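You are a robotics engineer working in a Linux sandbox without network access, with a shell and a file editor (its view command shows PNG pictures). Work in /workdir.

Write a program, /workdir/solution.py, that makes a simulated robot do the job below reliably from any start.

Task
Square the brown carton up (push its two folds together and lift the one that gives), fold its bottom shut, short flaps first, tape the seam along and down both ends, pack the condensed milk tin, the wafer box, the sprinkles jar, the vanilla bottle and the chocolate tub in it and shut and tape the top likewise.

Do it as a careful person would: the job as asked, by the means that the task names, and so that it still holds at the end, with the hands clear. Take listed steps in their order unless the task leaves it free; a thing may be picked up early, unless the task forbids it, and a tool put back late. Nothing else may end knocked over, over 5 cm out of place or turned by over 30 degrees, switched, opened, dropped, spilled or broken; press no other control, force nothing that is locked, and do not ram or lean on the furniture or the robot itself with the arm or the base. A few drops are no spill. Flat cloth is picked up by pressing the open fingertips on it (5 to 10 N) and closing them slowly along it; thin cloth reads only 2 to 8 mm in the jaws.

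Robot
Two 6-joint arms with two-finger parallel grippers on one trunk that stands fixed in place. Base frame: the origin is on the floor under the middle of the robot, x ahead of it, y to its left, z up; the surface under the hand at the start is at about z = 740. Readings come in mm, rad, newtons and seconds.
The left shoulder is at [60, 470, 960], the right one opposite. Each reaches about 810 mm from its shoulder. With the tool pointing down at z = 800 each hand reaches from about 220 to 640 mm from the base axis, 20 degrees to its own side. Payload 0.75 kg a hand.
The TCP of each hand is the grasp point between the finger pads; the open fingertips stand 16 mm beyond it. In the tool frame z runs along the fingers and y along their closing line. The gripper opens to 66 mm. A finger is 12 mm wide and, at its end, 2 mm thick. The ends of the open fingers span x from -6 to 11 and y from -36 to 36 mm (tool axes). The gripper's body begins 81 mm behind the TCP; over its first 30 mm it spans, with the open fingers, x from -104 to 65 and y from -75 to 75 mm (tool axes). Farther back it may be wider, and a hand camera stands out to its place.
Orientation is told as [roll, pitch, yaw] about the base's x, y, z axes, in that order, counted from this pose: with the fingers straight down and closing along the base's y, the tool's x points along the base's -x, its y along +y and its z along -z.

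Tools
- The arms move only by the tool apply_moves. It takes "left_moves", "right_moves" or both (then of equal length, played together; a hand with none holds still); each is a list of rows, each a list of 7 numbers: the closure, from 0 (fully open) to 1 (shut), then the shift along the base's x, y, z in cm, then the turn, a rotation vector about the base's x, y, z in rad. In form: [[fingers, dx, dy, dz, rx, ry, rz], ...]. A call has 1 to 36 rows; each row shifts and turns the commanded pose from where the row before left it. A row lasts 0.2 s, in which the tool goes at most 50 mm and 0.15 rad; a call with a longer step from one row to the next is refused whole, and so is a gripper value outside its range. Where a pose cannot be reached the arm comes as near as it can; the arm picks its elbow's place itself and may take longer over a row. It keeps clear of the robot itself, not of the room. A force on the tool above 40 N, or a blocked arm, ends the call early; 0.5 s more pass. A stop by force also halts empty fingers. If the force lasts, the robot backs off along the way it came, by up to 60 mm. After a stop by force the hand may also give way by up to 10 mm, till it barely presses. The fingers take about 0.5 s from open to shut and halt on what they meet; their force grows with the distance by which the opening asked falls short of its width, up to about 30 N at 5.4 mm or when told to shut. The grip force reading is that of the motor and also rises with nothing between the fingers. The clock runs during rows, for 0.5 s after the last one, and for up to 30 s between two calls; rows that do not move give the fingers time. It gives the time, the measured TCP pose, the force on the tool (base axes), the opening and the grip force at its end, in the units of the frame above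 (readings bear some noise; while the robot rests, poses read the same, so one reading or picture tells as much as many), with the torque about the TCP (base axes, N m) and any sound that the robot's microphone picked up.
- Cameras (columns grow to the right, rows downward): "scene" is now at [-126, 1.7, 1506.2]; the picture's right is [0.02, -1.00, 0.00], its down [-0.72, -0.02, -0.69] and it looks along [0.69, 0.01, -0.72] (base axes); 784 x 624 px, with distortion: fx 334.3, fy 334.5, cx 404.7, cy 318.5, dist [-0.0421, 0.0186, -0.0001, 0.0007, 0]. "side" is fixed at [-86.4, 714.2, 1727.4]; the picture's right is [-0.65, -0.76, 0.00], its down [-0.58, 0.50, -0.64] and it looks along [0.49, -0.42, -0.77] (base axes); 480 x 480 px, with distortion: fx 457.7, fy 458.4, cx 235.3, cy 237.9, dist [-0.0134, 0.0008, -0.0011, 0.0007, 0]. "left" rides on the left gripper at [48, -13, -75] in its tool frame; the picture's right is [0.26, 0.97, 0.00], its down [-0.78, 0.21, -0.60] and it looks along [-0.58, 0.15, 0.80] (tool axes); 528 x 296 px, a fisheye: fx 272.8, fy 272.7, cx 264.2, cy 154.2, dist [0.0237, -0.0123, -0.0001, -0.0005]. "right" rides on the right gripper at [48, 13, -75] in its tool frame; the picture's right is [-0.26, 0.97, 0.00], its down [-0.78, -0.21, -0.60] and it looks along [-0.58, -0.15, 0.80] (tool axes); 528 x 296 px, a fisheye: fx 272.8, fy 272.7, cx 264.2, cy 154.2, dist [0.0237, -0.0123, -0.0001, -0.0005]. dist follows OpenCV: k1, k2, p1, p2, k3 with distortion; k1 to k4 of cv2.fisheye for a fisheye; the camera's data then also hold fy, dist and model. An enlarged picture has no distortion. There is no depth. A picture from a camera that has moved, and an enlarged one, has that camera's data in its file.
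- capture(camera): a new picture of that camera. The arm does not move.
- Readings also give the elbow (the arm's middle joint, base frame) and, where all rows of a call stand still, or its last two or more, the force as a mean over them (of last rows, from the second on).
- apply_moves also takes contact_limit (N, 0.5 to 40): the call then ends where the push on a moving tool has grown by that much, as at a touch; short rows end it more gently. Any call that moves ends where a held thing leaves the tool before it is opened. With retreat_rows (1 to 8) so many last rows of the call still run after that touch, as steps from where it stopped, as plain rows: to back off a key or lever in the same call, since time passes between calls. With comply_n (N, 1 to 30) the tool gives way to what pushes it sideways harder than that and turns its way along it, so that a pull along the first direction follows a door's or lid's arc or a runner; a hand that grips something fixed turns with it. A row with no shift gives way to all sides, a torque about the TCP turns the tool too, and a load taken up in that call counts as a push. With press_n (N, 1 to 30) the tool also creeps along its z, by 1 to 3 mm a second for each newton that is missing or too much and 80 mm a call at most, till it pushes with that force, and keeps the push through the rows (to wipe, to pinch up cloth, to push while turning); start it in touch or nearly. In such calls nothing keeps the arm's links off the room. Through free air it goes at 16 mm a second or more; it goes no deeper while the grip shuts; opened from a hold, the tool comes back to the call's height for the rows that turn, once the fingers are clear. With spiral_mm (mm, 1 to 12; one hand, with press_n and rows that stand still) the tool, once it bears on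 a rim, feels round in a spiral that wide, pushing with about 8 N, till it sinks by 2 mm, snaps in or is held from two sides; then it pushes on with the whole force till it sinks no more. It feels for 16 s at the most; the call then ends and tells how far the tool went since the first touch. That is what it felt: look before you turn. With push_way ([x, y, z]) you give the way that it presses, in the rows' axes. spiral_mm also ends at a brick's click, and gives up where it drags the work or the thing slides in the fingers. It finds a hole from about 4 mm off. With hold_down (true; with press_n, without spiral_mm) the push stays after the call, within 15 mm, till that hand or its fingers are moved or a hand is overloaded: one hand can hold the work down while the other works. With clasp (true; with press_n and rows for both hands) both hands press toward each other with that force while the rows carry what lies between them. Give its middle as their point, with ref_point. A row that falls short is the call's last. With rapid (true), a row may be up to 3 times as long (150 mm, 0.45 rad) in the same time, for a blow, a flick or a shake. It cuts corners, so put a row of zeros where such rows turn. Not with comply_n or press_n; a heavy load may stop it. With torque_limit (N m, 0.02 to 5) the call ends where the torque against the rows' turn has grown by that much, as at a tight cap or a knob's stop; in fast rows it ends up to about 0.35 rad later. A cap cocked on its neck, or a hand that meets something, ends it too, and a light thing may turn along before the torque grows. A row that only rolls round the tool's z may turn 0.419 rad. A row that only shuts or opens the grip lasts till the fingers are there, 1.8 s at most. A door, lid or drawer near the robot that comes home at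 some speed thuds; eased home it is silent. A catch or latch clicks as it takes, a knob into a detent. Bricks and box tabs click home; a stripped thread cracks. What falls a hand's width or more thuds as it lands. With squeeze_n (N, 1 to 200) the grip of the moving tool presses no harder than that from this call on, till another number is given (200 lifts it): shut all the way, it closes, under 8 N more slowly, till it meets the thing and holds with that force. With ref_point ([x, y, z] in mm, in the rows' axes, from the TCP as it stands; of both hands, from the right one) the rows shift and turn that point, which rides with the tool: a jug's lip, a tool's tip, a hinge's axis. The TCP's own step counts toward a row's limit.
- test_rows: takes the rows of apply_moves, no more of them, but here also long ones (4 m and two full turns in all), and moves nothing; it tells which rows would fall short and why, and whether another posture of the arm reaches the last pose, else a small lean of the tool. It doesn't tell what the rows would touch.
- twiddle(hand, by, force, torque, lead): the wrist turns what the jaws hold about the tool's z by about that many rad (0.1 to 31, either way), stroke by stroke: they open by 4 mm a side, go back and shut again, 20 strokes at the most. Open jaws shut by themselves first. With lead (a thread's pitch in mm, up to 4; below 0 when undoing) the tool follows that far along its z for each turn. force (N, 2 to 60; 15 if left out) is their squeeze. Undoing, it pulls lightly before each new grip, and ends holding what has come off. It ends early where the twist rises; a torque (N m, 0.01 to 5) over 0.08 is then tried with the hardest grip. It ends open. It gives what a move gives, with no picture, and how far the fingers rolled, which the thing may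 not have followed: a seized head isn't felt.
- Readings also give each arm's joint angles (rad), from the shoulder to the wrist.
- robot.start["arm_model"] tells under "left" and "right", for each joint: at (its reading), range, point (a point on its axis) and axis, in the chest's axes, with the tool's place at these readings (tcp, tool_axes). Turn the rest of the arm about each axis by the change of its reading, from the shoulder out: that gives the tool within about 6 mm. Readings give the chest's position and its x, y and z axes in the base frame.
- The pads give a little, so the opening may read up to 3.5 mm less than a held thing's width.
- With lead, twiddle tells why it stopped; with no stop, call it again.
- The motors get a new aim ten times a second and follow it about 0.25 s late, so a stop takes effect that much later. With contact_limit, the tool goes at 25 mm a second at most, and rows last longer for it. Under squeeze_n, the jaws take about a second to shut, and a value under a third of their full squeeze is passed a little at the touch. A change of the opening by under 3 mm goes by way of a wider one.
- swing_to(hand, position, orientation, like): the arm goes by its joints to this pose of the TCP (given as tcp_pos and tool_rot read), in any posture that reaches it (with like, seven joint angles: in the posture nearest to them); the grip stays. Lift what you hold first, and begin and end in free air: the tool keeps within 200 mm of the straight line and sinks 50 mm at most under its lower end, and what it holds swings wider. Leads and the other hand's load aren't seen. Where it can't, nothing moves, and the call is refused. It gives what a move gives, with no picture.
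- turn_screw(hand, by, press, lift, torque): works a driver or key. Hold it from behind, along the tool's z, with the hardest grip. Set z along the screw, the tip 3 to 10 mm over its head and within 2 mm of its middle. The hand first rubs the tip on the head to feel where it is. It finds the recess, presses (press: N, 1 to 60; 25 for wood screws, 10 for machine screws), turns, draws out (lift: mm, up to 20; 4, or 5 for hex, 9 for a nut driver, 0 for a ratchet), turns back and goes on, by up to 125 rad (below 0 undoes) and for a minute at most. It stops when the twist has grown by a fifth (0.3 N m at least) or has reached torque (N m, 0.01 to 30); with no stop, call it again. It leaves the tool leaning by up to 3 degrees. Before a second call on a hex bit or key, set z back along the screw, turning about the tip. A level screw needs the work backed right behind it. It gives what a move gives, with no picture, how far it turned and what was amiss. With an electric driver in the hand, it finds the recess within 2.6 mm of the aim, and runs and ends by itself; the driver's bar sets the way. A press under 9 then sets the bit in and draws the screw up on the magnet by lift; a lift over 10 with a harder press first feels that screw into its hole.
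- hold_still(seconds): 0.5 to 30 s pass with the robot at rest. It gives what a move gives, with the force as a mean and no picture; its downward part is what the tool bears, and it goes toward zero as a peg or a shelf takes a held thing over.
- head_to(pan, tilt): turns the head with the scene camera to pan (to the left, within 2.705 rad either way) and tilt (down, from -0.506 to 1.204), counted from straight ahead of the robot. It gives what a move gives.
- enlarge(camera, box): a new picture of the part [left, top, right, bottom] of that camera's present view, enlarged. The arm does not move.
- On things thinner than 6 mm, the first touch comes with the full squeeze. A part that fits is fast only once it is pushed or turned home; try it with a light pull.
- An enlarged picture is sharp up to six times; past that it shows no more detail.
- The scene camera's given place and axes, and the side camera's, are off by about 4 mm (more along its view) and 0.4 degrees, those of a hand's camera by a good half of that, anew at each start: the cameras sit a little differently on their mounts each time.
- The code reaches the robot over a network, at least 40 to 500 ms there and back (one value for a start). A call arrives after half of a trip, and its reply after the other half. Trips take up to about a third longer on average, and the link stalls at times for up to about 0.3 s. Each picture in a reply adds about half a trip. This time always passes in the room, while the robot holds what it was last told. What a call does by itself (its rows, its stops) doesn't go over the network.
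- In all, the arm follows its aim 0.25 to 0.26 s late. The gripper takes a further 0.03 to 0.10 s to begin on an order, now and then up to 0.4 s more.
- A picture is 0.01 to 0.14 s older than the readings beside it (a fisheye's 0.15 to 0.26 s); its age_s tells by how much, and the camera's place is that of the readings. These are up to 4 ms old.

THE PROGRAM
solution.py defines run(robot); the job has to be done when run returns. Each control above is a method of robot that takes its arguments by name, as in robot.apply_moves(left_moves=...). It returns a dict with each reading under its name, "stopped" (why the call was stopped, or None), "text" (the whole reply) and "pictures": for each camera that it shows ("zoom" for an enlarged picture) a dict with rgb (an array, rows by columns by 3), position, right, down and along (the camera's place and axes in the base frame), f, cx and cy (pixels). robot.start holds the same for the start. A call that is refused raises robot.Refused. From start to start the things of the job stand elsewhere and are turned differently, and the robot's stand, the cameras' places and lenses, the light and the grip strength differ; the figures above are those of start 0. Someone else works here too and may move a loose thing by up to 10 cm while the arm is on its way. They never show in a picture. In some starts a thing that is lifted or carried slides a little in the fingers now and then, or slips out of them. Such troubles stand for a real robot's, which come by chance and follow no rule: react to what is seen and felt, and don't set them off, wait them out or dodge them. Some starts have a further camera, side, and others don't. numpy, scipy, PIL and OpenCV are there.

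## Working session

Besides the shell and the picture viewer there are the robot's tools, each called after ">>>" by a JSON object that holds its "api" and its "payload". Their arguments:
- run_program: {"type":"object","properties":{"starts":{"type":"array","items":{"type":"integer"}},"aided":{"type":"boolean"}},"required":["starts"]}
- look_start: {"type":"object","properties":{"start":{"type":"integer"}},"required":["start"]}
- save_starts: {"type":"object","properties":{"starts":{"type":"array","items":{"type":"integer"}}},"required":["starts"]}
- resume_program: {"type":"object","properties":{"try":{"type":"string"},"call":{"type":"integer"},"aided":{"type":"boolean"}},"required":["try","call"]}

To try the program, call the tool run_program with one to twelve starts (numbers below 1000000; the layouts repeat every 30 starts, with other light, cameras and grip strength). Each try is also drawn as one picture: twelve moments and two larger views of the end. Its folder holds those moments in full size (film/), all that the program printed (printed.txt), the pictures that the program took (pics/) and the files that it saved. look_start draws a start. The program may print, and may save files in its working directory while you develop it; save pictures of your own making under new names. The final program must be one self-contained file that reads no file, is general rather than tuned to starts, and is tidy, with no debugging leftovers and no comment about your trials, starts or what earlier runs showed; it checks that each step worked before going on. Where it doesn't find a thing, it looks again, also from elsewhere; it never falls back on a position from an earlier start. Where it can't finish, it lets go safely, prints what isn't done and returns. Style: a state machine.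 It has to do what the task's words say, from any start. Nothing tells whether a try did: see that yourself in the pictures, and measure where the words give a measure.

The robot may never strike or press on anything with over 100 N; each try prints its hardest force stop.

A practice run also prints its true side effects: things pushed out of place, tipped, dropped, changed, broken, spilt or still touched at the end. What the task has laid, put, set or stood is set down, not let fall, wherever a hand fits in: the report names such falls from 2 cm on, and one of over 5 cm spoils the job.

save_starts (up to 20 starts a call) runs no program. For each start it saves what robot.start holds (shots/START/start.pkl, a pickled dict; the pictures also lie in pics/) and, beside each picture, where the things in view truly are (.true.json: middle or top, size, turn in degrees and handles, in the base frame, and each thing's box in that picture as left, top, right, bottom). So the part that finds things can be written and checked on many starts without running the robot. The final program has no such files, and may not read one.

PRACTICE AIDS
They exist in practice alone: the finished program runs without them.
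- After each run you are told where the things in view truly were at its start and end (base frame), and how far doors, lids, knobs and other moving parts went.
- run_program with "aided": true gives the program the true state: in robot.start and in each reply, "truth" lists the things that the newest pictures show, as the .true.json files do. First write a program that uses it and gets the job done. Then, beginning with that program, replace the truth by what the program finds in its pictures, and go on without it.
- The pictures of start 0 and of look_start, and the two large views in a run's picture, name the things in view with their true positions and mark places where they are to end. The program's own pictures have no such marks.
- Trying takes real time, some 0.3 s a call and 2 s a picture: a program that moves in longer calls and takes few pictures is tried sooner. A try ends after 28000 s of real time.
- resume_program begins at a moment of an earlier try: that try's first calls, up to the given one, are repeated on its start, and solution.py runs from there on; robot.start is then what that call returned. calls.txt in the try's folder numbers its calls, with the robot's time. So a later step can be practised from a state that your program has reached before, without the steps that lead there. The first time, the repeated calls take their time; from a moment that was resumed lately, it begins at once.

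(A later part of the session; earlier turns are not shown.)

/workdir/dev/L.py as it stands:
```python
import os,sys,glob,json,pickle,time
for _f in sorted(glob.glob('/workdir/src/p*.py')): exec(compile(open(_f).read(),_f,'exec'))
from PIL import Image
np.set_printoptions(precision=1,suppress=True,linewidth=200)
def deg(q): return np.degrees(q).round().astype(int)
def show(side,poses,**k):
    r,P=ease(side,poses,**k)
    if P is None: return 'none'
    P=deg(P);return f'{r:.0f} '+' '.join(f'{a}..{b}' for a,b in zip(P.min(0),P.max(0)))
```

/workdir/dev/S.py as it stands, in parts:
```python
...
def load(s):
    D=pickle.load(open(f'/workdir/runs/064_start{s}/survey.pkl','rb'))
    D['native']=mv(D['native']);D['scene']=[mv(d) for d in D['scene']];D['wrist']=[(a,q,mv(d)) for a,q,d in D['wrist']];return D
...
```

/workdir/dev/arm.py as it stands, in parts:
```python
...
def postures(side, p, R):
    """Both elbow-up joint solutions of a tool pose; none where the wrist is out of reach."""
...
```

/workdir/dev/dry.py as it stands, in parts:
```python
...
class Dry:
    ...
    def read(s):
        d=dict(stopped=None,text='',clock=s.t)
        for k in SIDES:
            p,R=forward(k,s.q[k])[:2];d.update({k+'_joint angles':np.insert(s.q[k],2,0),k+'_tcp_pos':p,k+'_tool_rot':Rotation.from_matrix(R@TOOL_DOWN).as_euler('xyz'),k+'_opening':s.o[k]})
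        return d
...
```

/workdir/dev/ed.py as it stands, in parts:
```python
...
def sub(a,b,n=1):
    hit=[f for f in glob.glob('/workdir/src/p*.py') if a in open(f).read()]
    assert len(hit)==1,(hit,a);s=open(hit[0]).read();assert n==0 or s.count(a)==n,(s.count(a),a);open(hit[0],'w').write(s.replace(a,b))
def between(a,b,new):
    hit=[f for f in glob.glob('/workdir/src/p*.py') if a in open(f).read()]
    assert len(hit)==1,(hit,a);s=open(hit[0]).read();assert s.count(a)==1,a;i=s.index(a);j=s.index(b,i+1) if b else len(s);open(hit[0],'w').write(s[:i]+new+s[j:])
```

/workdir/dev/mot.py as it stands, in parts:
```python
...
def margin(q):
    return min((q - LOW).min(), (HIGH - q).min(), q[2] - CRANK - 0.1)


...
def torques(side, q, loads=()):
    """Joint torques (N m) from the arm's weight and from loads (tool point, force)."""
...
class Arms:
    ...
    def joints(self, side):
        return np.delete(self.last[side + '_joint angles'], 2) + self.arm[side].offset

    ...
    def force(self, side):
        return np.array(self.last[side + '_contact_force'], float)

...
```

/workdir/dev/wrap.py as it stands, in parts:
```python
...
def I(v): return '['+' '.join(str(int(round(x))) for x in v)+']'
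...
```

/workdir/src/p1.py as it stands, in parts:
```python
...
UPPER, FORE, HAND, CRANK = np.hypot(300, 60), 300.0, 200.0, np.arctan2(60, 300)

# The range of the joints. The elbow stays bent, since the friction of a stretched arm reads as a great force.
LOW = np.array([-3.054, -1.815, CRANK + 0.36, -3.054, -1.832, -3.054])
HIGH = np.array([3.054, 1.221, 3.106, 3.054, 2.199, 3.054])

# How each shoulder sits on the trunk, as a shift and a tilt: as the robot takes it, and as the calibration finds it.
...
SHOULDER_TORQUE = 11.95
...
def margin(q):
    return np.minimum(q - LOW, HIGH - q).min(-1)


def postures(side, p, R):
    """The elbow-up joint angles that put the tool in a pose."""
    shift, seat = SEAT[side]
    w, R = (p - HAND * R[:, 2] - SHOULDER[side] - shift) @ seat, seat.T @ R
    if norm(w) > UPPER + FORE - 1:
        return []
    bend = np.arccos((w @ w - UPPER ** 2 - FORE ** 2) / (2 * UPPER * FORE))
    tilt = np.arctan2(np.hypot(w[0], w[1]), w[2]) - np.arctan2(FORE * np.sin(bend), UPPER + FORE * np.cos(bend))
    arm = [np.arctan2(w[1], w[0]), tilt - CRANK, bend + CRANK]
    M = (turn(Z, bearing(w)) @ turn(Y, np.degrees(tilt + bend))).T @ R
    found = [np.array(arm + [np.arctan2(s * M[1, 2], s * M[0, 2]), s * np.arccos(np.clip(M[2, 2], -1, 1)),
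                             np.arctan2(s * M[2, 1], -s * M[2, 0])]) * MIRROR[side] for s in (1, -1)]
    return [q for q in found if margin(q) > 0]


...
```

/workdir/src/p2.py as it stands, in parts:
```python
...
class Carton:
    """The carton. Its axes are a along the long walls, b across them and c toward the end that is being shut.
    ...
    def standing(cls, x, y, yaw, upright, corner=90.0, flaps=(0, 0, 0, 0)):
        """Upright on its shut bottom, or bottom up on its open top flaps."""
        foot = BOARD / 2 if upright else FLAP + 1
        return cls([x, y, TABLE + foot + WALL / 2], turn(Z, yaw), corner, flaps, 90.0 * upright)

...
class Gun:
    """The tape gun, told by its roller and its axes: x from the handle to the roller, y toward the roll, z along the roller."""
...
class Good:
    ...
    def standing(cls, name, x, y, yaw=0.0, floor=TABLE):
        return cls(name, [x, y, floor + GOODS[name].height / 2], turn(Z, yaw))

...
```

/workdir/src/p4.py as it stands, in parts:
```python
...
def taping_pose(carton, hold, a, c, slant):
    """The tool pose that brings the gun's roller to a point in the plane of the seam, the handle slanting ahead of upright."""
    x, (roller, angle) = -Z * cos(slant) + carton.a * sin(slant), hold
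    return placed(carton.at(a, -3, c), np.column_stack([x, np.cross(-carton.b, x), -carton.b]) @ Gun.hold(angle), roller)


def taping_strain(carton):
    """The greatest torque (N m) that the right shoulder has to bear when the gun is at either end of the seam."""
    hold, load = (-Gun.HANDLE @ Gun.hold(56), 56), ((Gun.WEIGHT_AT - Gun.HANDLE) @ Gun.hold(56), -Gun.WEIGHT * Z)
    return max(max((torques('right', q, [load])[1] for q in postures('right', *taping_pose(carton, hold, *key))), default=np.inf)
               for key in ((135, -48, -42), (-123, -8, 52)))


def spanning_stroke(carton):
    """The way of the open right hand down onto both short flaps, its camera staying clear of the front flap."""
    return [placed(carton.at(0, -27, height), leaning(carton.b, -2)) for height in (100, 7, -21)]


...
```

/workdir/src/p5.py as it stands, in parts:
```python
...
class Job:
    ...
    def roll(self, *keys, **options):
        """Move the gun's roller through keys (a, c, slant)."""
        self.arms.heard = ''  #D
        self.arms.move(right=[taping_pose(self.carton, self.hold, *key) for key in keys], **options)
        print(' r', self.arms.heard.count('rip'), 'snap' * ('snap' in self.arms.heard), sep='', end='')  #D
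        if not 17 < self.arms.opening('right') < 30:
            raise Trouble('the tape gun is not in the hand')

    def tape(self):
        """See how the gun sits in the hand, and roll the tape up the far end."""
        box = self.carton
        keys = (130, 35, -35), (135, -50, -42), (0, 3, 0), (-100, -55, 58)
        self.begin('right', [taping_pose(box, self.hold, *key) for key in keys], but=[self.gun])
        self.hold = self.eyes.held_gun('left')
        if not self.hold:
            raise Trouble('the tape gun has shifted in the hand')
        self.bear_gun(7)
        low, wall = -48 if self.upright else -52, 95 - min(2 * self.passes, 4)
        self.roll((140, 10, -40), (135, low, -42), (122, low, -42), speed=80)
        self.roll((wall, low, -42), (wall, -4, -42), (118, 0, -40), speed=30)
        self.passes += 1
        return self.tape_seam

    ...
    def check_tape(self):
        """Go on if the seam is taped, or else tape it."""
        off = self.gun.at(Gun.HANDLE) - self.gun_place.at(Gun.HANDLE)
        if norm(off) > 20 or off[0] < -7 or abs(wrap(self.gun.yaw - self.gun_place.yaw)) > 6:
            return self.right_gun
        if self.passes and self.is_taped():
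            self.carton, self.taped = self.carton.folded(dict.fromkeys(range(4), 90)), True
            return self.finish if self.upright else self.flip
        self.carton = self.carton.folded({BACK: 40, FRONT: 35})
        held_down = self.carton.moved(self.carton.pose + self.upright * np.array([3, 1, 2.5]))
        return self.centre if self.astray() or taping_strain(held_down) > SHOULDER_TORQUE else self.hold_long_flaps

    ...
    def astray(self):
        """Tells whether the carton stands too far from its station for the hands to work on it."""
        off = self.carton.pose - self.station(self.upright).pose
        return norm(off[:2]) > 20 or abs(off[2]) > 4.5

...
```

```bash
cd /workdir; cat src/p3z.py; cat dev/S.py | cut -c1-220; cat dev/ed.py
```

```text
# ---------------------------------------------------------------- the eyes

# Postures in which a hand's camera sees the table from many sides, the hand staying high above it.
OUTLOOKS = np.radians([[2, 20, 88, 52, 74, 117], [37, 33, 79, 46, 47, 95], [65, 29, 67, -9, 85, 97], [43, 26, 76, -15, 69, 36],
                       [67, -13, 125, -42, 60, -112], [77, 14, 94, -44, 74, -117], [42, 39, 53, -22, 62, -128], [20, 27, 72, -1, 82, -124]])
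STRIPS = ((120, 560), (-180, 320), (-500, 80), (-740, -260))
ANYWHERE = grid(range(200, 740, 6), range(-340, 400, 6), [0])


def corners(low, high):
    return np.array(list(itertools.product(*zip(low, high))), float)


def padded(solid, by):
    return Solid(solid.centre, solid.half + by, solid.axes, solid.radius)


class Eyes:
    """Takes pictures and finds the things in them."""

    def __init__(self, robot, arms):
        self.robot, self.arms = robot, arms
        self.mounts = {camera: np.zeros(6) for camera in ('scene', *SIDES)}
        self.scene = self.room = self.first_views = self.first_goods = None

    def aim(self):
        self.robot.head_to(pan=0.0, tilt=0.9)
        self.scene = View(self.robot.capture(camera='scene')['pictures']['scene'])

    def zoom(self, points):
        """An enlarged view of the scene camera that holds some points."""
        pixels = self.scene.project(points)
        box = np.clip([pixels.min(0) - 6, pixels.max(0) + 6], 0, self.scene.size).astype(int).ravel().tolist()
        return View(self.robot.enlarge(camera='scene', box=box)['pictures']['zoom'])

    def strips(self):
        """Enlarged views that together hold the table."""
        return [self.zoom(corners((190, low, TABLE), (730, high, TABLE + 90))) for low, high in STRIPS]

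    def shot(self, side):
        """A hand, its joint readings and the view of its camera."""
        self.arms.last = self.robot.hold_still(seconds=0.5)
        return side, self.arms.joints(side) - self.arms[side].offset, View(self.robot.capture(camera=side)['pictures'][side])

    def head_sight(self, view, screens=()):
        return Sight(view.moved(self.mounts['scene']), [*screens, TRUNK[0], *map(self.arms.body, SIDES)])

    def hand_sight(self, side, reading, view, screens=()):
        p, R = forward(side, reading + self.arms[side].offset)[:2]
        fingers = hand_balls(side, self.arms.opening(side))[len(PALM) + 1:]
        view = view.moved(self.mounts[side]).carried(forward(side, reading, NOMINAL), (p, R))
        return Sight(view, [*screens, Balls(p + fingers[:, :3] @ R.T, fingers[:, 3])])

    def survey(self, shots):
        """Calibrate the arms by the hands' shots, map the room, and find the carton, the tape gun and the goods."""
        views = self.strips()
        rating, flat = find_flat_carton([self.head_sight(view) for view in views])
        if rating < 0.26:
            raise Trouble('the flat carton is not to be seen')
        u, v = (PLAN - lying_point(flat, 0, 0, 0)) @ flat.a, (PLAN - flat.centre) @ flat.c
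        table = TableMap(views, PLAN + (np.interp(u, [-100, 50], [7, 12.3]) * (abs(u - 75) < 177) * (abs(v) < 131))[..., None] * Z)
        marked = [(*shot, *marks) for shot in shots for marks in [table.landmarks(shot[2])] if marks]
        mounts, offsets, seats, miss = calibrate(self.scene, marked)
        if miss > 1.2 or min(sum(shot[0] == side for shot in marked) for side in SIDES) < 5:
            raise Trouble('the cameras do not agree on where the hands are')
        self.mounts = mounts
        for side in SIDES:
            self.arms[side].calibrate(offsets[side], seats[side])
        from_head = [self.head_sight(view) for view in views]
        sights = from_head + [self.hand_sight(*shot) for shot in shots]
        found = {name: find_good(sights, name, ANYWHERE) for name in GOODS}
        found['tape gun'] = find_gun(from_head)
        for name, (rating, _) in found.items():
            if rating < 0.13:
                raise Trouble(f'the {name} is not to be seen')
        gun, goods = found['tape gun'][1], {name: found[name][1] for name in GOODS}
        known = [padded(solid, 4) for solid in gun.solids() + [good.solid() for good in goods.values()]]
        self.room = Room(sights, Solid(flat.centre, [180, 8, 135], flat.axes), known)
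        self.first_views, self.first_goods = [(sight.view, sight.screens) for sight in from_head], dict(goods)
        return flat, gun, goods

    def carton(self, expected, reach, corners, play, screens):
        """The carton as it is seen, near where it is expected."""
        points = np.vstack([board_edges(expected.sheared(corner))[0][::7, 0] for corner in (min(corners), max(corners))])
        view = self.zoom(np.vstack([points + (reach + 12) * way for way in (X, -X, Y, -Y, 3 * Z)]))
        rating, carton = fit_carton([self.head_sight(view, screens)], expected, reach, corners, play)
        if rating < 0.15:
            raise Trouble('the carton is not as expected')
        return carton

    def gun(self, expected):
        view = self.zoom(expected.at(corners((-390, -110, 0), (110, 210, 30))))
        rating, gun = find_gun([self.head_sight(view)])
        if rating < 0.35:
            raise Trouble('the tape gun is not to be seen')
        return gun

    def gun_at_hand(self, gun):
        """The tape gun as the camera of the right hand sees it from above the handle."""
        sight, shape, foot = self.hand_sight(*self.shot('right')), gun_shape(), gun.at(Gun.ROLL) - Gun.HALF_WIDTH * Z
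        shape = shape[sight.shows(foot + shape[:, 0] @ gun.axes.T)]
        rating, pose = climb(lambda poses, reach: sight.match(shape, poses, reach), np.r_[foot[:2], gun.yaw], 3, 0.4)
        print('   gun %.2f' % rating, pose - [*foot[:2], gun.yaw], end='')  #D
        if rating < 0.3:
            raise Trouble('the tape gun is not where it was')
        return Gun.by_roll(pose)

    def held_gun(self, side):
        """How the tape gun sits in the right hand, as the scene camera and that of one hand see it; None if it sits badly."""
        p, R = self.arms.pose('right')
        roll = p + R @ Gun.hold(52).T @ (Gun.ROLL - Gun.HANDLE)
        sights = [self.hand_sight(*self.shot(side)), self.head_sight(self.zoom(corners(roll - 140, roll + 130)))]
        rating, hold = fit_held_gun(sights, p, R)
        print('   hold', round(rating, 2), Gun.hold(52) @ hold[0] + Gun.HANDLE, round(hold[1]), end='')  #D
        return hold if rating > 0.24 and hold[1] < 61 else None

    def tape_from_head(self, carton, depths):
        """Tells whether tape is seen all along the seam and at some depths down the near end."""
        line = [carton.at(a, 0, BOARD) for a in range(-92, 93, 8)] + [carton.at(-LONG / 2 - BOARD, 0, -c) for c in depths]
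        return shows_tape(self.head_sight(self.zoom(board_edges(carton)[0][:, 0])), np.array(line), carton.b)

    def tape_from_hand(self, carton, depths):
        """Tells whether the camera of the right hand sees tape at some depths down the far end."""
        return shows_tape(self.hand_sight(*self.shot('right')), np.array([carton.at(LONG / 2 + BOARD, 0, -c) for c in depths]), carton.b)

    def again(self, sight, good):
        """A good where it was or, if it has been moved, on the table around there; None if it is not to be seen."""
        spots = good.centre * LEVEL + grid(range(-124, 125, 4), range(-124, 125, 4), [0])
        find = find_good if good.stands else find_fallen
        near = find([sight], good.name, good.centre[None] * LEVEL, good.floor)
        far = find([sight], good.name, spots[(norm(spots - good.centre * LEVEL) < 9) | (self.room.bare_around(spots) > 5)])
        print('   again', good.name, '%.2f %.2f' % (near[0], far[0]), near[1].centre - good.centre, far[1].centre - good.centre, file=open('log.txt', 'a'))  #D
        stays = near[0] > max(0.15, 0.7 * far[0]) and norm(near[1].centre - good.centre) < 12
        return near[1] if stays else far[1] if far[0] > 0.22 else None

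    def goods(self, goods, screens):
        """The goods as the scene camera sees them now; one that is hidden or has not been moved stays as it was last seen."""
        centres = np.array([good.centre for good in goods.values()])
        sight = self.head_sight(self.zoom(corners(centres.min(0) - [130, 130, 45], centres.max(0) + [130, 130, 45])), screens)
        seen = {name: self.again(sight, good) or good for name, good in goods.items()}
        return {name: seen[name] if norm(seen[name].centre - good.centre) > 12 else good for name, good in goods.items()}

    def at_hand(self, side, good):
        """A good as the camera of the hand above it sees it, or None."""
        return self.again(self.hand_sight(*self.shot(side)), good)

    def in_hand(self, side, good):
        """Tells whether the camera of a hand sees the good that it holds upright where it should be."""
        rating, seen = find_good([self.hand_sight(*self.shot(side))], good.name, good.centre[None] * LEVEL, good.floor)
        print('   held %.2f' % rating, (seen.centre - good.centre)[:2], end='')  #D
        return rating > 0.15 and norm(seen.centre - good.centre) < (7 if good.kind.radius else 12)

    def in_carton(self, good):
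        """A good that has just been packed, as the camera of the right hand sees it, or None."""
        rating, seen = find_good([self.hand_sight(*self.shot('right'))], good.name, good.centre[None] * LEVEL, FLOOR)
        print('   packed %.2f' % rating, (seen.centre - good.centre)[:2], end='')  #D
        return seen if rating > 0.17 else None

    def seek(self, find, sights, name, spots, floor):
        """What a finder finds of a good, passing over other things that have looked like it from the first."""
        before = [Sight(*view) for view in self.first_views]
        for _ in range(3):
            rating, good = find(sights, name, spots, floor)
            near = norm((spots - good.centre) * LEVEL) < 24
            if rating < 0.15 or near.sum() < 2 or norm(good.centre - self.first_goods[name].centre) < 50:
                return rating, good
            if find(before, name, spots[near], floor)[0] < 0.8 * rating:
                return rating, good
            spots = spots[~near]
        return 0.0, good

    def anywhere(self, lost, shots, carton, others):
        """The rating and the place of a lost good, standing or lying, on the table or in the carton, by the head and by shots of the hands."""
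        screens = carton.solids() + others
        sights = [self.head_sight(view, screens) for view in self.strips()] + [self.hand_sight(*shot, screens) for shot in shots]
        spots = grid(range(180, 760, 6), range(-420, 500, 6), [0])
        spots = spots[np.min([solid.distance(spots + (TABLE + 30) * Z) for solid in screens], 0) > 12]
        inside = (np.abs((spots - carton.centre) @ carton.axes)[:, :2] < [LONG / 2, SHORT / 2]).all(1) & (carton.c[2] > 0.5)
        places = (spots[~inside & (self.room.distance(spots + (TABLE + 20) * Z) > 0)], TABLE), (spots[inside], FLOOR)
        found = [self.seek(find, sights, lost, *place) for find in (find_good, find_fallen) for place in places if len(place[0]) > 1]
        print('   anywhere', *['%.2f %s' % (r, g.centre) for r, g in found])  #D
        return max(found, key=lambda choice: choice[0])
exec(open('/workdir/dev/L.py').read())
exec(open('/workdir/dev/wrap.py').read().split('_sv=Eyes')[0])
def mv(d):
    v=View.__new__(View);v.__dict__.update(d);return v
SS=(1,2,4,8,9,13,15,18,19,21,23,29)
def load(s):
    D=pickle.load(open(f'/workdir/runs/064_start{s}/survey.pkl','rb'))
    D['native']=mv(D['native']);D['scene']=[mv(d) for d in D['scene']];D['wrist']=[(a,q,mv(d)) for a,q,d in D['wrist']];return D
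def sheet(ims,cols,f='/workdir/v/a.jpg',w=None):
    ims=[np.asarray(i) for i in ims];ims=[np.dstack([i]*3) if i.ndim==2 else i for i in ims];ims=[np.clip(i,0,255).astype(np.uint8) for i in ims]
    if w: ims=[cv2.resize(i,(w,int(i.shape[0]*w/i.shape[1])),interpolation=cv2.INTER_AREA) for i in ims]
    H,W=max(i.shape[0] for i in ims),max(i.shape[1] for i in ims);R=(len(ims)+cols-1)//cols;o=np.zeros((R*H,cols*W,3),np.uint8)
    for k,i in enumerate(ims): o[k//cols*H:k//cols*H+i.shape[0],k%cols*W:k%cols*W+i.shape[1]]=i
    Image.fromarray(o).save(f,quality=90)
def loadc(s):
    D=load(s);m,o,se,sh=pickle.load(open(f'/workdir/v/cal{s}.pkl','rb'))
    R=D['native'].axes;SEAT.update(se)
    D['scene']=[v.carried((D['native'].place,R),(D['native'].moved(m['scene']).place,D['native'].moved(m['scene']).axes)) for v in D['scene']]
    D['wrist']=[(a,q+o[a],v.moved(m[a]).carried(forward(a,q,NOMINAL),forward(a,q+o[a]))) for a,q,v in D['wrist']]
    return D
def sights(D):
    rest=[body(s,postures(s,REST[s],TOOL_DOWN)[0]) for s in SIDES]
    return [Sight(v,rest+TRUNK[:1]) for v in D['scene']],[Sight(v,[fingers(a,q,66)]) for a,q,v in D['wrist']]
def fingers(side,q,opening):
    p,R=forward(side,q)[:2];l=hand_balls(side,opening)[len(PALM)+1:];return Balls(p+l[:,:3]@R.T,l[:,3])
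def dots(v,P,im=None,k=2,col=(0,255,0)):
    im=cv2.resize(v.rgb,None,fx=k,fy=k,interpolation=cv2.INTER_CUBIC) if im is None else im
    for p in (v.project(P)+.5)*k-.5: cv2.circle(im,tuple(np.clip(p,-99,9999).round().astype(int).tolist()),1,col,-1)
    return im
def cdots(S,c,im=None,k=2,col=(0,0,255)):
    e,_,b=board_edges(c);return dots(S.view,e[S.shows(e[:,0],b),0],im,k,col)

def rdir(a):
    a=str(a).split('_');return glob.glob(f'/workdir/runs/{int(a[0]):03d}_'+(f'start{a[1]}' if a[1:] else '*'))[0]
def mark(r,k):
    J,name,se,GA[:]=undump(open(sorted(glob.glob(rdir(r)+'/m[0-9]*.pkl'))[k],'rb').read(),None);SEAT.update(se);return J
def looks(r): return [undump(open(f,'rb').read(),None) for f in sorted(glob.glob(rdir(r)+'/look*.pkl'))]
def hands(r):
    K='view screens side pose opening T state carton gun goods packed carried GA fn'.split()
    return [dict(zip(K,undump(open(f,'rb').read(),None)),f=f) for f in sorted(glob.glob(rdir(r)+'/hand*.pkl'))]
def pic(f):
    d=json.load(open(f.rsplit('.',1)[0]+'.json'));d['rgb']=np.array(Image.open(f).convert('RGB'));return View(d)
def strips(d):
    fs=sorted(glob.glob(d+'/pics/*zoom*.[pj][np]g'))[:4];SEAT.update(dict.fromkeys(SIDES,NOMINAL))
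    rest=[body(s,postures(s,REST[s],TOOL_DOWN)[0]) for s in SIDES]
    return [Sight(pic(f),rest+TRUNK[:1]) for f in fs] if len(fs)==4 else None
import glob
def sub(a,b,n=1):
    hit=[f for f in glob.glob('/workdir/src/p*.py') if a in open(f).read()]
    assert len(hit)==1,(hit,a);s=open(hit[0]).read();assert n==0 or s.count(a)==n,(s.count(a),a);open(hit[0],'w').write(s.replace(a,b))
def between(a,b,new):
    hit=[f for f in glob.glob('/workdir/src/p*.py') if a in open(f).read()]
    assert len(hit)==1,(hit,a);s=open(hit[0]).read();assert s.count(a)==1,a;i=s.index(a);j=s.index(b,i+1) if b else len(s);open(hit[0],'w').write(s[:i]+new+s[j:])
```

```bash
cd /workdir; cp -r src v/src77; cat > /tmp/e.py <<'E'
exec(open('/workdir/dev/ed.py').read())
sub("""# The range of the joints. The elbow stays bent, since the friction of a stretched arm reads as a great force.
LOW = np.array([-3.054, -1.815, CRANK + 0.36, -3.054, -1.832, -3.054])
HIGH = np.array([3.054, 1.221, 3.106, 3.054, 2.199, 3.054])
""","""# The range of the joints. The elbow had best stay bent, since the friction of a stretched arm reads as a great force.
LOW = np.array([-3.054, -1.815, CRANK + 0.1, -3.054, -1.832, -3.054])
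HIGH = np.array([3.054, 1.221, 3.106, 3.054, 2.199, 3.054])
BENT = CRANK + 0.36
""")
sub("""    return np.minimum(q - LOW, HIGH - q).min(-1)
""","""    \"\"\"How far a posture is from the ends of the joints' range and from a stretched elbow.\"\"\"
    slack = q[..., 2] - BENT
    return np.min([np.minimum(q - LOW, HIGH - q).min(-1), slack, 4 * slack], 0)
""")
sub("return [q for q in found if margin(q) > 0]","return [q for q in found if (LOW < q).all() and (q < HIGH).all()]")
E
python3 /tmp/e.py
cat > /tmp/t.py <<'E'
exec(open('/workdir/dev/S.py').read())
K=[(130,35,-35),(140,10,-40),(135,-48,-42),(95,-48,-42),(95,-4,-42),(118,0,-40),(116,22,-28),(93,22,-15),(-97,22,10),(-124,18,45),(-123,-8,52),(-97,-8,58),(-97,-48,58),(-112,-50,36),(-150,-48,32),(-150,60,20)]
print(K)
for y in (-170,-140,-110,-80):
  for up in (0,1):
    c=Carton.standing(381-y/8,y,-48 if up else -46,up)
    for ang in (48,56):
        hold=(-Gun.HANDLE@Gun.hold(ang),ang)
        print(y,up,ang,I([np.degrees(max([q[2] for q in postures('right',*taping_pose(c,hold,*k))],default=CRANK)-CRANK) for k in K]))
E
python3 /tmp/t.py; for s in $(seq 0 29); do python3 - <<E
import json,glob
for t in json.load(open(glob.glob('/workdir/shots/$s/pics/*scene.true.json')[0])):
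    if t['name']=='green tape gun': print(round(t['centre'][1]),end=' ')
E
done
```

```text
[(130, 35, -35), (140, 10, -40), (135, -48, -42), (95, -48, -42), (95, -4, -42), (118, 0, -40), (116, 22, -28), (93, 22, -15), (-97, 22, 10), (-124, 18, 45), (-123, -8, 52), (-97, -8, 58), (-97, -48, 58), (-112, -50, 36), (-150, -48, 32), (-150, 60, 20)]
-170 0 48 [47 46 55 66 61 55 58 69 79 64 66 70 74 80 76 61]
-170 0 56 [33 31 43 56 50 43 46 59 70 54 56 60 64 72 67 50]
-170 1 48 [64 61 65 75 72 68 73 84 91 71 70 72 74 86 82 74]
-170 1 56 [54 51 56 67 63 58 64 76 84 62 60 63 65 78 74 66]
-140 0 48 [50 49 57 68 62 57 59 68 73 54 55 60 64 72 67 52]
-140 0 56 [36 35 46 58 52 45 48 58 64 41 43 48 53 63 57 39]
-140 1 48 [66 64 68 77 74 70 74 83 86 61 59 62 64 78 73 67]
-140 1 56 [56 54 59 69 65 61 65 75 78 51 48 52 54 69 64 57]
-110 0 48 [51 51 59 69 64 58 59 67 67 42 42 48 52 63 57 42]
-110 0 56 [38 38 48 59 53 47 48 57 57 23 25 33 39 53 46 24]
-110 1 48 [67 65 70 78 75 71 75 82 80 50 47 50 53 69 64 58]
-110 1 56 [58 56 61 70 67 62 66 74 71 36 32 37 40 59 54 46]
-80 0 48 [52 52 61 69 64 59 59 66 60 23 23 31 38 53 46 27]
-80 0 56 [38 39 50 60 54 48 48 55 48 0 0 0 16 40 30 0]
-80 1 48 [68 67 71 79 76 72 75 81 73 35 30 35 38 59 52 47]
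-80 1 56 [58 57 62 70 67 63 66 73 64 9 0 7 17 48 40 33]Traceback (most recent call last):
  File "<stdin>", line 3, in <module>
TypeError: string indices must be integers, not 'str'
Traceback (most recent call last):
  File "<stdin>", line 3, in <module>
TypeError: string indices must be integers, not 'str'
Traceback (most recent call last):
  File "<stdin>", line 3, in <module>
TypeError: string indices must be integers, not 'str'
Traceback (most recent call last):
  File "<stdin>", line 3, in <module>
TypeError: string indices must be integers, not 'str'
Traceback (most recent call last):
  File "<stdin>", line 3, in <module>
TypeError: string indices must be integers, not 'str'
Traceback (most recent call last):
  File "<stdin>", line 3, in <module>
TypeError: string indices must be integers, not 'str'
Traceback (most recent call last):
  File "<stdin>", line 3, in <module>
TypeError: string indices must be integers, not 'str'
Traceback (most recent call last):
  File "<stdin>", line 3, in <module>
TypeError: string indices must be integers, not 'str'
Traceback (most recent call last):
  File "<stdin>", line 3, in <module>
TypeError: string indices must be integers, not 'str'
Traceback (most recent call last):
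  File "<stdin>", line 3, in <module>
TypeError: string indices must be integers, not 'str'
Traceback (most recent call last):
  File "<stdin>", line 3, in <module>
TypeError: string indices must be integers, not 'str'
Traceback (most recent call last):
  File "<stdin>", line 3, in <module>
TypeError: string indices must be integers, not 'str'
Traceback (most recent call last):
  File "<stdin>", line 3, in <module>
TypeError: string indices must be integers, not 'str'
Traceback (most recent call last):
  File "<stdin>", line 3, in <module>
TypeError: string indices must be integers, not 'str'
Traceback (most recent call last):
  File "<stdin>", line 3, in <module>
TypeError: string indices must be integers, not 'str'
Traceback (most recent call last):
  File "<stdin>", line 3, in <module>
TypeError: string indices must be integers, not 'str'
Traceback (most recent call last):
  File "<stdin>", line 3, in <module>
TypeError: string indices must be integers, not 'str'
Traceback (most recent call last):
  File "<stdin>", line 3, in <module>
TypeError: string indices must be integers, not 'str'
Traceback (most recent call last):
  File "<stdin>", line 3, in <module>
TypeError: string indices must be integers, not 'str'
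Traceback (most recent call last):
  File "<stdin>", line 3, in <module>
TypeError: string indices must be integers, not 'str'
Traceback (most recent call last):
  File "<stdin>", line 3, in <module>
TypeError: string indices must be integers, not 'str'
Traceback (most recent call last):
  File "<stdin>", line 3, in <module>
TypeError: string indices must be integers, not 'str'
Traceback (most recent call last):
  File "<stdin>", line 3, in <module>
TypeError: string indices must be integers, not 'str'
Traceback (most recent call last):
  File "<stdin>", line 3, in <module>
TypeError: string indices must be integers, not 'str'
Traceback (most recent call last):
  File "<stdin>", line 3, in <module>
TypeError: string indices must be integers, not 'str'
Traceback (most recent call last):
  File "<stdin>", line 3, in <module>
TypeError: string indices must be integers, not 'str'
Traceback (most recent call last):
  File "<stdin>", line 3, in <module>
TypeError: string indices must be integers, not 'str'
Traceback (most recent call last):
  File "<stdin>", line 3, in <module>
TypeError: string indices must be integers, not 'str'
Traceback (most recent call last):
  File "<stdin>", line 3, in <module>
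TypeError: string indices must be integers, not 'str'
Traceback (most recent call last):
  File "<stdin>", line 3, in <module>
TypeError: string indices must be integers, not 'str'
```

```bash
cd /workdir; cat dev/dry.py | cut -c1-200 | head -40; cat dev/par; cat > /tmp/t.py <<'E'
import json,glob
d=json.load(open(glob.glob('/workdir/shots/0/pics/*scene.true.json')[0]));print(list(d)[:5])
E
python3 /tmp/t.py; dev/pr 77 'hold|TROUBLE|FAIL' 95 96 | cut -c1-170
```

```text
exec(open('/workdir/dev/S.py').read())
GIVE*=0;DRAG*=0;DRAG_BY_LOAD*=0
class Dry:
    class Refused(Exception):pass
    def __init__(s):
        s.q={k:postures(k,REST[k]+50,TOOL_DOWN)[0] for k in SIDES};s.o={k:66 for k in SIDES};s.t=0;s.start=s.read()
    def read(s):
        d=dict(stopped=None,text='',clock=s.t)
        for k in SIDES:
            p,R=forward(k,s.q[k])[:2];d.update({k+'_joint angles':np.insert(s.q[k],2,0),k+'_tcp_pos':p,k+'_tool_rot':Rotation.from_matrix(R@TOOL_DOWN).as_euler('xyz'),k+'_opening':s.o[k]})
        return d
    def swing_to(s,hand,position,orientation,like): s.q[hand]=np.delete(like,2);return s.read()
M={};W={}
def play(A,frames,rest=0,**o):
    r=A.robot;r.t+=.2*(len(frames)+rest)+.8
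    for f in frames:
        for k,(q,g) in f.items():
            M['jump']=min(M.get('jump',0),-np.degrees(np.abs(q-r.q[k]).max()));r.q[k]=A[k].q=q;A[k].grip=g;r.o[k]=66*(1-g)
            if g==1:
                p=forward(k,q)[0]
                for x in J.goods.values():
                    if norm(x.centre-p)<40: A[k].w=x.kind.width
                if J.gun and norm(J.gun.at(Gun.HANDLE)-p)<9: A[k].w=22
                r.o[k]=getattr(A[k],'w',0) or 2.5*(NAME=='stand')
            else: A[k].w=0
        b={k:body(k,r.q[k],r.o[k],A[k].held) for k in SIDES}
        v=dict(hands=b['left'].clearance([b['right']]),trunk=min(x.clearance(TRUNK) for x in b.values()),lim=min(np.degrees(margin(q)) for q in r.q.values()))
        for k in f:
            w=[((Gun.WEIGHT_AT-Gun.HANDLE)@Gun.hold(52),-3.7*Z)] if A[k].held and not J.carried else [(TIP,-1*Z)] if A[k].held else A[k].loads
            v['tau'+k[0]]=10*(12-abs(torques(k,r.q[k],w)[1]))
        if J.goods and NAME not in('pack','make_room','fetch'): v['goods']=min(x.clearance([g.solid() for g in J.goods.values()]) for x in b.values())
        if J.carton: v['room']=min(x.clearance([J.eyes.room]) for x in b.values())
        if sys._getframe(1).f_code.co_name=='move': v['sing']=min(np.degrees(abs(r.q[k][4])) for k in f)
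        for k in v:
            if v[k]<M.get(k,999): M[k]=v[k];W[k]=f"{sys._getframe(2).f_lineno}:{[id(x) for x in frames].index(id(f))}/{len(frames)}"
    A.last=r.read();A.heard='rip'
    if NAME=='square' and 'push' in open('/workdir/src/p5.py').readlines()[sys._getframe(2).f_lineno-1]: A.last['right_joint angles'][0]-=.06
Arms.play=play;Eyes.in_hand=lambda *a:True;Eyes.held_gun=lambda s,a:HOLD or J.hold;HOLD=None;Eyes.tape_from_head=Eyes.tape_from_hand=lambda *a:True;Eyes.in_carton=lambda s,g:g
def dry(start,verb):
    global J,NAME
#!/bin/bash
export OMP_NUM_THREADS=1; python3 $1 1 2 4 8 9 13 > /tmp/a 2>&1 & python3 $1 15 18 19 21 23 29 >/tmp/b 2>&1; wait; cat /tmp/a /tmp/b | sed 's/\[ */[/g; s/  */ /g' | tail -${2:-40}
['time_s', 'things']
== 95
 TROUBLE fold_long_flaps the carton is not as expected
17 hold_long_flaps t324 C[416 -171 871] y-44 th87 f[90 90 90 90]
 gun 0.54 [-0.4 -2.2 0. ] hold 0.31 [ 2.3 3.3 14.9] 48 gun@[1 3 3]18 take_gun t342 gun@[1 3 3]
 TROUBLE tape right hand out of reach, approached as far as the arm can: row 3 (row 3: the arm can't take that pos gun@[2 3 -2]
22 hold_long_flaps t388 C[417 -174 871] y-44 th87 f[90 90 90 90]
 gun 0.53 [-1.1 -1.5 0.4] hold 0.31 [ 2.7 3.3 -6.1] 54 gun@[2 3 -2]23 take_gun t409 gun@[2 3 -2]
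 hold 0.45 [ 3.6 0.5 -13.6] 56 gun@[5 -2 -3] TROUBLE tape the right hand cannot reach [ 614. -373. 1064.] gun@[5 -2 -3]
27 hold_long_flaps t469 C[417 -177 871] y-44 th87 f[90 90 90 90]
 gun 0.54 [-0.4 -2.2 0.2] hold 0.31 [ 1.5 3.3 16.5] 47 gun@[1 3 4]28 take_gun t490 gun@[1 3 4]
 hold 0.44 [ 6.7 2. -9.5] 54 gun@[7 -2 -1] TROUBLE tape the right hand cannot reach [ 614. -377. 1067.] gun@[7 -2 -1]
32 hold_long_flaps t549 C[418 -181 871] y-44 th87 f[90 90 90 90]
 gun 0.54 [-0.8 -1.5 0.3] hold 0.3 [2.6 2.6 8.7] 49 gun@[2 2 1]33 take_gun t570 gun@[2 2 1]
 hold 0.47 [ 4.7 2.2 -11. ] 55 gun@[4 -2 -2] TROUBLE tape the right hand cannot reach [ 616. -378. 1066.] gun@[4 -2 -2]
37 hold_long_flaps t632 C[419 -184 871] y-44 th87 f[90 90 90 90]
 gun 0.55 [-0.8 -2.2 0.2] hold 0.31 [ 0.9 2.6 16.7] 47 gun@[0 2 4]38 take_gun t653 gun@[0 2 4]
 hold 0.46 [ 1.1 2. -9.8] 54 gun@[4 -2 -1] TROUBLE tape the right hand cannot reach [ 613. -383. 1063.] gun@[4 -2 -1]
== 96
 TROUBLE make_room the condensed milk tin is not where it was tin[59 -30 0]t0
17 hold_long_flaps t369 C[387 -121 871] y-48 th87 f[90 90 90 90]
 gun 0.53 [ 0.4 -1.9 0.2] hold 0.32 [ 0.9 2.5 -3.3] 54 gun@[-2 2 -1]18 take_gun t390 gun@[-2 2 -1]
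 hold 0.45 [ 7.4 -4.2 -7.5] 55 gun@[9 -2 0] r0 r119 tape t412 C[388 -122 871] y-48 th87 f[90 90 90 90] gun@[8 1 0]
 r0 r2 r4 TROUBLE tape_seam the right hand cannot reach [ 228. 54. 1112.] gun@[8 0 1]
23 hold_long_flaps t486 C[390 -128 871] y-48 th87 f[90 90 90 90]
 gun 0.54 [ 0.8 -1.5 0.2] hold 0.3 [ 0.3 3.2 -4.5] 54 gun@[-1 2 -1]24 take_gun t510 gun@[-1 2 -1]
 hold 0.46 [ 8. -1.4 1.9] 52 gun@[9 -2 4] r0 r225 tape t532 C[390 -129 871] y-48 th87 f[90 90 90 90] gun@[9 1 3]
 gun 0.28 [ 0.4 -4.9 -0.9] TROUBLE put_gun_back the tape gun is not where it was gun[14 2 0]t0
50 hold_long_flaps t1272 C[399 -117 797] y-47 th93 f[90 90 90 90] tin[4 4 0]t0 box[4 3 0]t0 jar[3 4 0]t0 bottle[4 3 0]t0 tub[3 3 0]t0
 gun 0.54 [ 0.4 -1.9 0.2] hold 0.32 [ 0.9 2.5 -5.2] 54 gun@[-1 3 0]51 take_gun t1294 tin[4 2 0]t0 bottle[4 2 0]t0 gun@[-1 3 0]
 hold 0.45 [ 1.5 -1.5 -7.1] 55 gun@[2 -3 1] r0 r3snap52 tape t1314 C[399 -119 797] y-47 th93 f[90 90 90 90] tin[4 1 0]t0 gun@[3 0 2]
```

```bash
cd /workdir; cat > /tmp/e.py <<'E'
exec(open('/workdir/dev/ed.py').read())
between("def taping_strain(carton):","def spanning_stroke",'''def can_tape(carton):
    """Tells whether the right arm reaches both ends of the seam with ease, and its shoulder can bear the gun there."""
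    hold, load = (-Gun.HANDLE @ Gun.hold(56), 56), ((Gun.WEIGHT_AT - Gun.HANDLE) @ Gun.hold(56), -Gun.WEIGHT * Z)
    far, near, *above = (postures('right', *taping_pose(carton, hold, *key)) for key in ((135, -48, -42), (-123, -8, 52), (130, 35, -35), (-124, 18, 45)))
    return (all(any(torques('right', q, [load])[1] < SHOULDER_TORQUE for q in end) for end in (far, near))
            and all(any(margin(q) > 0 for q in end) for end in above))


''')
sub("if self.astray() or taping_strain(held_down) > SHOULDER_TORQUE else","if self.astray() or not can_tape(held_down) else")
sub("self.roll((140, 10, -40), (135, low, -42)","self.roll((136, 4, -40), (135, low, -42)")
E
python3 /tmp/e.py; python3 dev/dry.py 5 6 2>&1 | tail -5 | cut -c1-250; dev/mk "STOP=('fold_long_flaps',)"
```

```text
5 l-tin0 stand(trunk-1) | r-tin5 l-box0 r-box0 l-jar22 r-jar10 l-bottle10 r-bottle10 l-tub0 r-tub5 t716 cpu10
6 l-tin0 l-jar0 flip(trunk-0) | r-tin15 l-box22 r-box10 l-jar0 r-jar10 l-bottle30 r-bottle10 l-tub0 r-tub10 tape_seam(taur5) t731 cpu132
```

>>> {"api": "run_program", "payload": {"starts": [97,80,95], "aided": true}}

```text
start 97: the program ran to its end; ended at 268 s after 125 calls; force stops 0; side effects: kit box left bottom is still touched; kit box right bottom is still touched; picture: runs/079_start97/film.png
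truly, at the start (base frame, mm): brown carton middle [433.0, -59.0, 742.0], turned -84.0 degrees; condensed milk tin middle [519.0, 123.0, 773.0], turned 105.0 degrees; brown carton inside top [384.0, -64.0, 818.0], turned -84.0 degrees; wafer box middle [693.0, 228.0, 780.0], turned -158.0 degrees; sprinkles jar middle [655.0, 116.0, 777.0], turned -99.0 degrees; vanilla bottle middle [369.0, 152.0, 781.0], turned 160.0 degrees; chocolate tub middle [541.0, 204.0, 767.0], turned 15.0 degrees; brown carton front bottom flap middle [340.0, -69.0, 742.0], turned to 0.0 degrees (shut 90.0, open 0.0); brown carton left bottom flap middle [341.0, -43.0, 748.0], turned to 0.0 degrees (shut 90.0, open 0.0); brown carton back bottom flap middle [356.0, -218.0, 751.0], turned to 0.0 degrees (shut 90.0, open 0.0); brown carton right bottom flap middle [362.0, -242.0, 744.0], turned to -0.0 degrees (shut 90.0, open 0.0); brown carton left wall middle [430.0, -34.0, 748.0], turned to 2.0 degrees (shut 90.0, open 0.0); brown carton back wall middle [449.0, -208.0, 751.0], turned to 178.0 degrees (shut 90.0, open 0.0); coil spring middle [423.0, 276.0, 762.0], turned -90.0 degrees; avocado wedge middle [332.0, 306.0, 756.0], turned -84.0 degrees; lock knob middle [477.0, 276.0, 761.0], turned -90.0 degrees
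truly, at the end (base frame, mm): brown carton middle [345.0, -196.0, 871.0], turned -47.0 degrees; condensed milk tin middle [519.0, 123.0, 773.0], turned 105.0 degrees; brown carton inside top [402.0, -144.0, 921.0], turned -47.0 degrees; wafer box middle [693.0, 228.0, 780.0], turned -158.0 degrees; sprinkles jar middle [655.0, 116.0, 777.0], turned -99.0 degrees; vanilla bottle middle [276.0, 112.0, 781.0], turned 160.0 degrees; chocolate tub middle [541.0, 204.0, 767.0], turned 15.0 degrees; brown carton left bottom flap middle [359.0, -100.0, 915.0], turned to 102.8 degrees (shut 90.0, open 0.0); brown carton right bottom flap middle [449.0, -193.0, 915.0], turned to 102.7 degrees (shut 90.0, open 0.0); brown carton front bottom flap middle [344.0, -197.0, 965.0], turned to -1.5 degrees (shut 90.0, open 0.0); brown carton back bottom flap middle [463.0, -97.0, 965.0], turned to -1.4 degrees (shut 90.0, open 0.0); brown carton back wall middle [463.0, -97.0, 871.0], turned to 92.6 degrees (shut 90.0, open 0.0); brown carton left wall middle [335.0, -72.0, 871.0], turned to 87.4 degrees (shut 90.0, open 0.0); brown carton right wall middle [473.0, -222.0, 871.0], turned to 87.4 degrees (shut 90.0, open 0.0); brown carton front top flap middle [346.0, -196.0, 778.0], turned to 1.2 degrees (shut 90.0, open 0.0); brown carton back top flap middle [463.0, -97.0, 778.0], turned to 0.3 degrees (shut 90.0, open 0.0)
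truly, parts that move: brown carton front bottom flap turns from 90 (shut) to 0 (open) degrees: 0 at the start, -3.6 to 0.1 on the way, -1.5 at the end; brown carton left bottom flap turns from 90 (shut) to 0 (open) degrees: 0 at the start, 0 to 102.8 on the way, 102.8 at the end; brown carton back bottom flap turns from 90 (shut) to 0 (open) degrees: 0 at the start, -9.9 to 1.9 on the way, -1.4 at the end; brown carton right bottom flap turns from 90 (shut) to 0 (open) degrees: -0 at the start, -0 to 102.7 on the way, 102.7 at the end; brown carton left wall turns from 90 (shut) to 0 (open) degrees: 2 at the start, 2 to 93.9 on the way, 87.4 at the end; brown carton back wall turns from 90 (shut) to 0 (open) degrees: 178 at the start, 86.1 to 178 on the way, 92.6 at the end; brown carton left top flap turns from 90 (shut) to 0 (open) degrees: 0 at the start, -1 to 0 on the way, -1 at the end; brown carton front top flap turns from 90 (shut) to 0 (open) degrees: 0 at the start, 0 to 2.2 on the way, 1.2 at the end

start 80: the program ran to its end; ended at 301 s after 159 calls; force stops 0; side effects: kit box left bottom is still touched; kit box right bottom is still touched; picture: runs/079_start80/film.png
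truly, at the start (base frame, mm): brown carton middle [429.0, -98.0, 742.0], turned -68.0 degrees; condensed milk tin middle [439.0, 65.0, 773.0], turned -158.0 degrees; brown carton inside top [383.0, -117.0, 818.0], turned -68.0 degrees; wafer box middle [642.0, 196.0, 780.0], turned -112.0 degrees; sprinkles jar middle [335.0, 125.0, 777.0], turned 74.0 degrees; vanilla bottle middle [445.0, 135.0, 781.0], turned -6.0 degrees; chocolate tub middle [612.0, 91.0, 767.0], turned 61.0 degrees; brown carton left bottom flap middle [336.0, -108.0, 748.0], turned to 0.0 degrees (shut 90.0, open 0.0); brown carton front bottom flap middle [342.0, -133.0, 742.0], turned to 0.0 degrees (shut 90.0, open 0.0); brown carton left wall middle [420.0, -75.0, 748.0], turned to 2.0 degrees (shut 90.0, open 0.0); brown carton back bottom flap middle [398.0, -272.0, 751.0], turned to 0.0 degrees (shut 90.0, open 0.0); yellow pudding basin middle [515.0, 460.0, 776.0], turned -90.0 degrees; brown carton left top flap middle [503.0, -41.0, 748.0], turned to 0.0 degrees (shut 90.0, open 0.0); brown carton back wall middle [485.0, -237.0, 751.0], turned to 178.0 degrees (shut 90.0, open 0.0); brown carton front top flap middle [516.0, -63.0, 742.0], turned to 0.0 degrees (shut 90.0, open 0.0); brown carton back top flap middle [572.0, -202.0, 751.0], turned to 0.0 degrees (shut 90.0, open 0.0)
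truly, at the end (base frame, mm): brown carton middle [347.0, -224.0, 871.0], turned -45.0 degrees; condensed milk tin middle [528.0, 144.0, 773.0], turned -138.0 degrees; brown carton inside top [402.0, -170.0, 921.0], turned -45.0 degrees; wafer box middle [642.0, 196.0, 780.0], turned -112.0 degrees; sprinkles jar middle [344.0, 152.0, 777.0], turned 74.0 degrees; vanilla bottle middle [445.0, 135.0, 781.0], turned -6.0 degrees; chocolate tub middle [612.0, 91.0, 767.0], turned 61.0 degrees; brown carton right bottom flap middle [451.0, -217.0, 915.0], turned to 102.6 degrees (shut 90.0, open 0.0); brown carton left bottom flap middle [357.0, -127.0, 915.0], turned to 102.3 degrees (shut 90.0, open 0.0); brown carton front bottom flap middle [347.0, -225.0, 965.0], turned to -1.5 degrees (shut 90.0, open 0.0); brown carton back bottom flap middle [461.0, -119.0, 965.0], turned to -1.5 degrees (shut 90.0, open 0.0); brown carton back wall middle [461.0, -120.0, 871.0], turned to 92.6 degrees (shut 90.0, open 0.0); brown carton right wall middle [476.0, -244.0, 871.0], turned to 87.4 degrees (shut 90.0, open 0.0); brown carton left wall middle [332.0, -100.0, 871.0], turned to 87.4 degrees (shut 90.0, open 0.0); brown carton front top flap middle [348.0, -223.0, 778.0], turned to 1.1 degrees (shut 90.0, open 0.0); brown carton back top flap middle [461.0, -120.0, 778.0], turned to -0.1 degrees (shut 90.0, open 0.0)
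truly, parts that move: brown carton left bottom flap turns from 90 (shut) to 0 (open) degrees: 0 at the start, 0 to 102.3 on the way, 102.3 at the end; brown carton front bottom flap turns from 90 (shut) to 0 (open) degrees: 0 at the start, -3.3 to 0.1 on the way, -1.5 at the end; brown carton left wall turns from 90 (shut) to 0 (open) degrees: 2 at the start, 2 to 93.9 on the way, 87.4 at the end; brown carton back bottom flap turns from 90 (shut) to 0 (open) degrees: 0 at the start, -10 to 1.4 on the way, -1.5 at the end; brown carton left top flap turns from 90 (shut) to 0 (open) degrees: 0 at the start, -0.2 to 0 on the way, -0.2 at the end; brown carton back wall turns from 90 (shut) to 0 (open) degrees: 178 at the start, 86.1 to 178 on the way, 92.6 at the end; brown carton front top flap turns from 90 (shut) to 0 (open) degrees: 0 at the start, -0.3 to 1.9 on the way, 1.1 at the end; brown carton back top flap turns from 90 (shut) to 0 (open) degrees: 0 at the start, -0.1 to 1.6 on the way, -0.1 at the end

start 95: the program ran to its end; ended at 234 s after 125 calls; force stops 0; side effects: kit box left bottom is still touched; kit box right bottom is still touched; picture: runs/079_start95/film.png
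truly, at the start (base frame, mm): brown carton middle [410.0, -136.0, 742.0], turned -95.0 degrees; condensed milk tin middle [325.0, 78.0, 773.0], turned 58.0 degrees; brown carton inside top [360.0, -132.0, 818.0], turned -95.0 degrees; wafer box middle [528.0, 45.0, 780.0], turned 49.0 degrees; sprinkles jar middle [619.0, 125.0, 777.0], turned -88.0 degrees; vanilla bottle middle [428.0, 112.0, 781.0], turned -23.0 degrees; chocolate tub middle [539.0, 144.0, 767.0], turned -91.0 degrees; coil spring middle [423.0, 176.0, 762.0], turned -90.0 degrees; crank paddle middle [460.0, 256.0, 800.0], turned 0.0 degrees; lock knob middle [477.0, 176.0, 761.0], turned -90.0 degrees; avocado wedge middle [332.0, 206.0, 756.0], turned -84.0 degrees; oak peg board middle [450.0, 228.0, 757.0], turned -90.0 degrees; avocado cube middle [332.0, 264.0, 756.0], turned -96.0 degrees; blue tasting dish middle [332.0, 235.0, 744.0], turned -90.0 degrees; sieve disc middle [580.0, 260.0, 793.0], turned -90.0 degrees; brown carton left bottom flap middle [322.0, -103.0, 748.0], turned to 0.0 degrees (shut 90.0, open 0.0)
truly, at the end (base frame, mm): brown carton middle [352.0, -224.0, 871.0], turned -48.0 degrees; condensed milk tin middle [293.0, 88.0, 773.0], turned 58.0 degrees; brown carton inside top [409.0, -173.0, 921.0], turned -48.0 degrees; wafer box middle [528.0, 45.0, 780.0], turned 49.0 degrees; sprinkles jar middle [619.0, 125.0, 777.0], turned -88.0 degrees; vanilla bottle middle [428.0, 112.0, 781.0], turned -23.0 degrees; chocolate tub middle [539.0, 144.0, 767.0], turned -91.0 degrees; brown carton left bottom flap middle [366.0, -128.0, 915.0], turned to 102.6 degrees (shut 90.0, open 0.0); brown carton right bottom flap middle [456.0, -222.0, 915.0], turned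 to 102.5 degrees (shut 90.0, open 0.0); brown carton front bottom flap middle [351.0, -225.0, 965.0], turned to -1.5 degrees (shut 90.0, open 0.0); brown carton back bottom flap middle [471.0, -125.0, 965.0], turned to -1.4 degrees (shut 90.0, open 0.0); brown carton back wall middle [470.0, -126.0, 871.0], turned to 92.6 degrees (shut 90.0, open 0.0); brown carton left wall middle [343.0, -100.0, 871.0], turned to 87.4 degrees (shut 90.0, open 0.0); brown carton right wall middle [480.0, -250.0, 871.0], turned to 87.4 degrees (shut 90.0, open 0.0); brown carton front top flap middle [353.0, -224.0, 778.0], turned to 1.4 degrees (shut 90.0, open 0.0); brown carton back top flap middle [470.0, -126.0, 778.0], turned to -0.2 degrees (shut 90.0, open 0.0)
truly, parts that move: brown carton left bottom flap turns from 90 (shut) to 0 (open) degrees: 0 at the start, 0 to 102.6 on the way, 102.6 at the end; brown carton front bottom flap turns from 90 (shut) to 0 (open) degrees: 0 at the start, -3.5 to 0.3 on the way, -1.5 at the end; brown carton left wall turns from 90 (shut) to 0 (open) degrees: 2 at the start, 2 to 93.9 on the way, 87.4 at the end; brown carton back bottom flap turns from 90 (shut) to 0 (open) degrees: 0 at the start, -10.8 to 2.6 on the way, -1.4 at the end; brown carton right bottom flap turns from 90 (shut) to 0 (open) degrees: -0 at the start, -0.3 to 102.5 on the way, 102.5 at the end; brown carton back wall turns from 90 (shut) to 0 (open) degrees: 178 at the start, 86.1 to 178 on the way, 92.6 at the end; brown carton left top flap turns from 90 (shut) to 0 (open) degrees: 0 at the start, -1.1 to 0 on the way, -1.1 at the end; brown carton front top flap turns from 90 (shut) to 0 (open) degrees: 0 at the start, -0.1 to 2.4 on the way, 1.4 at the end
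```

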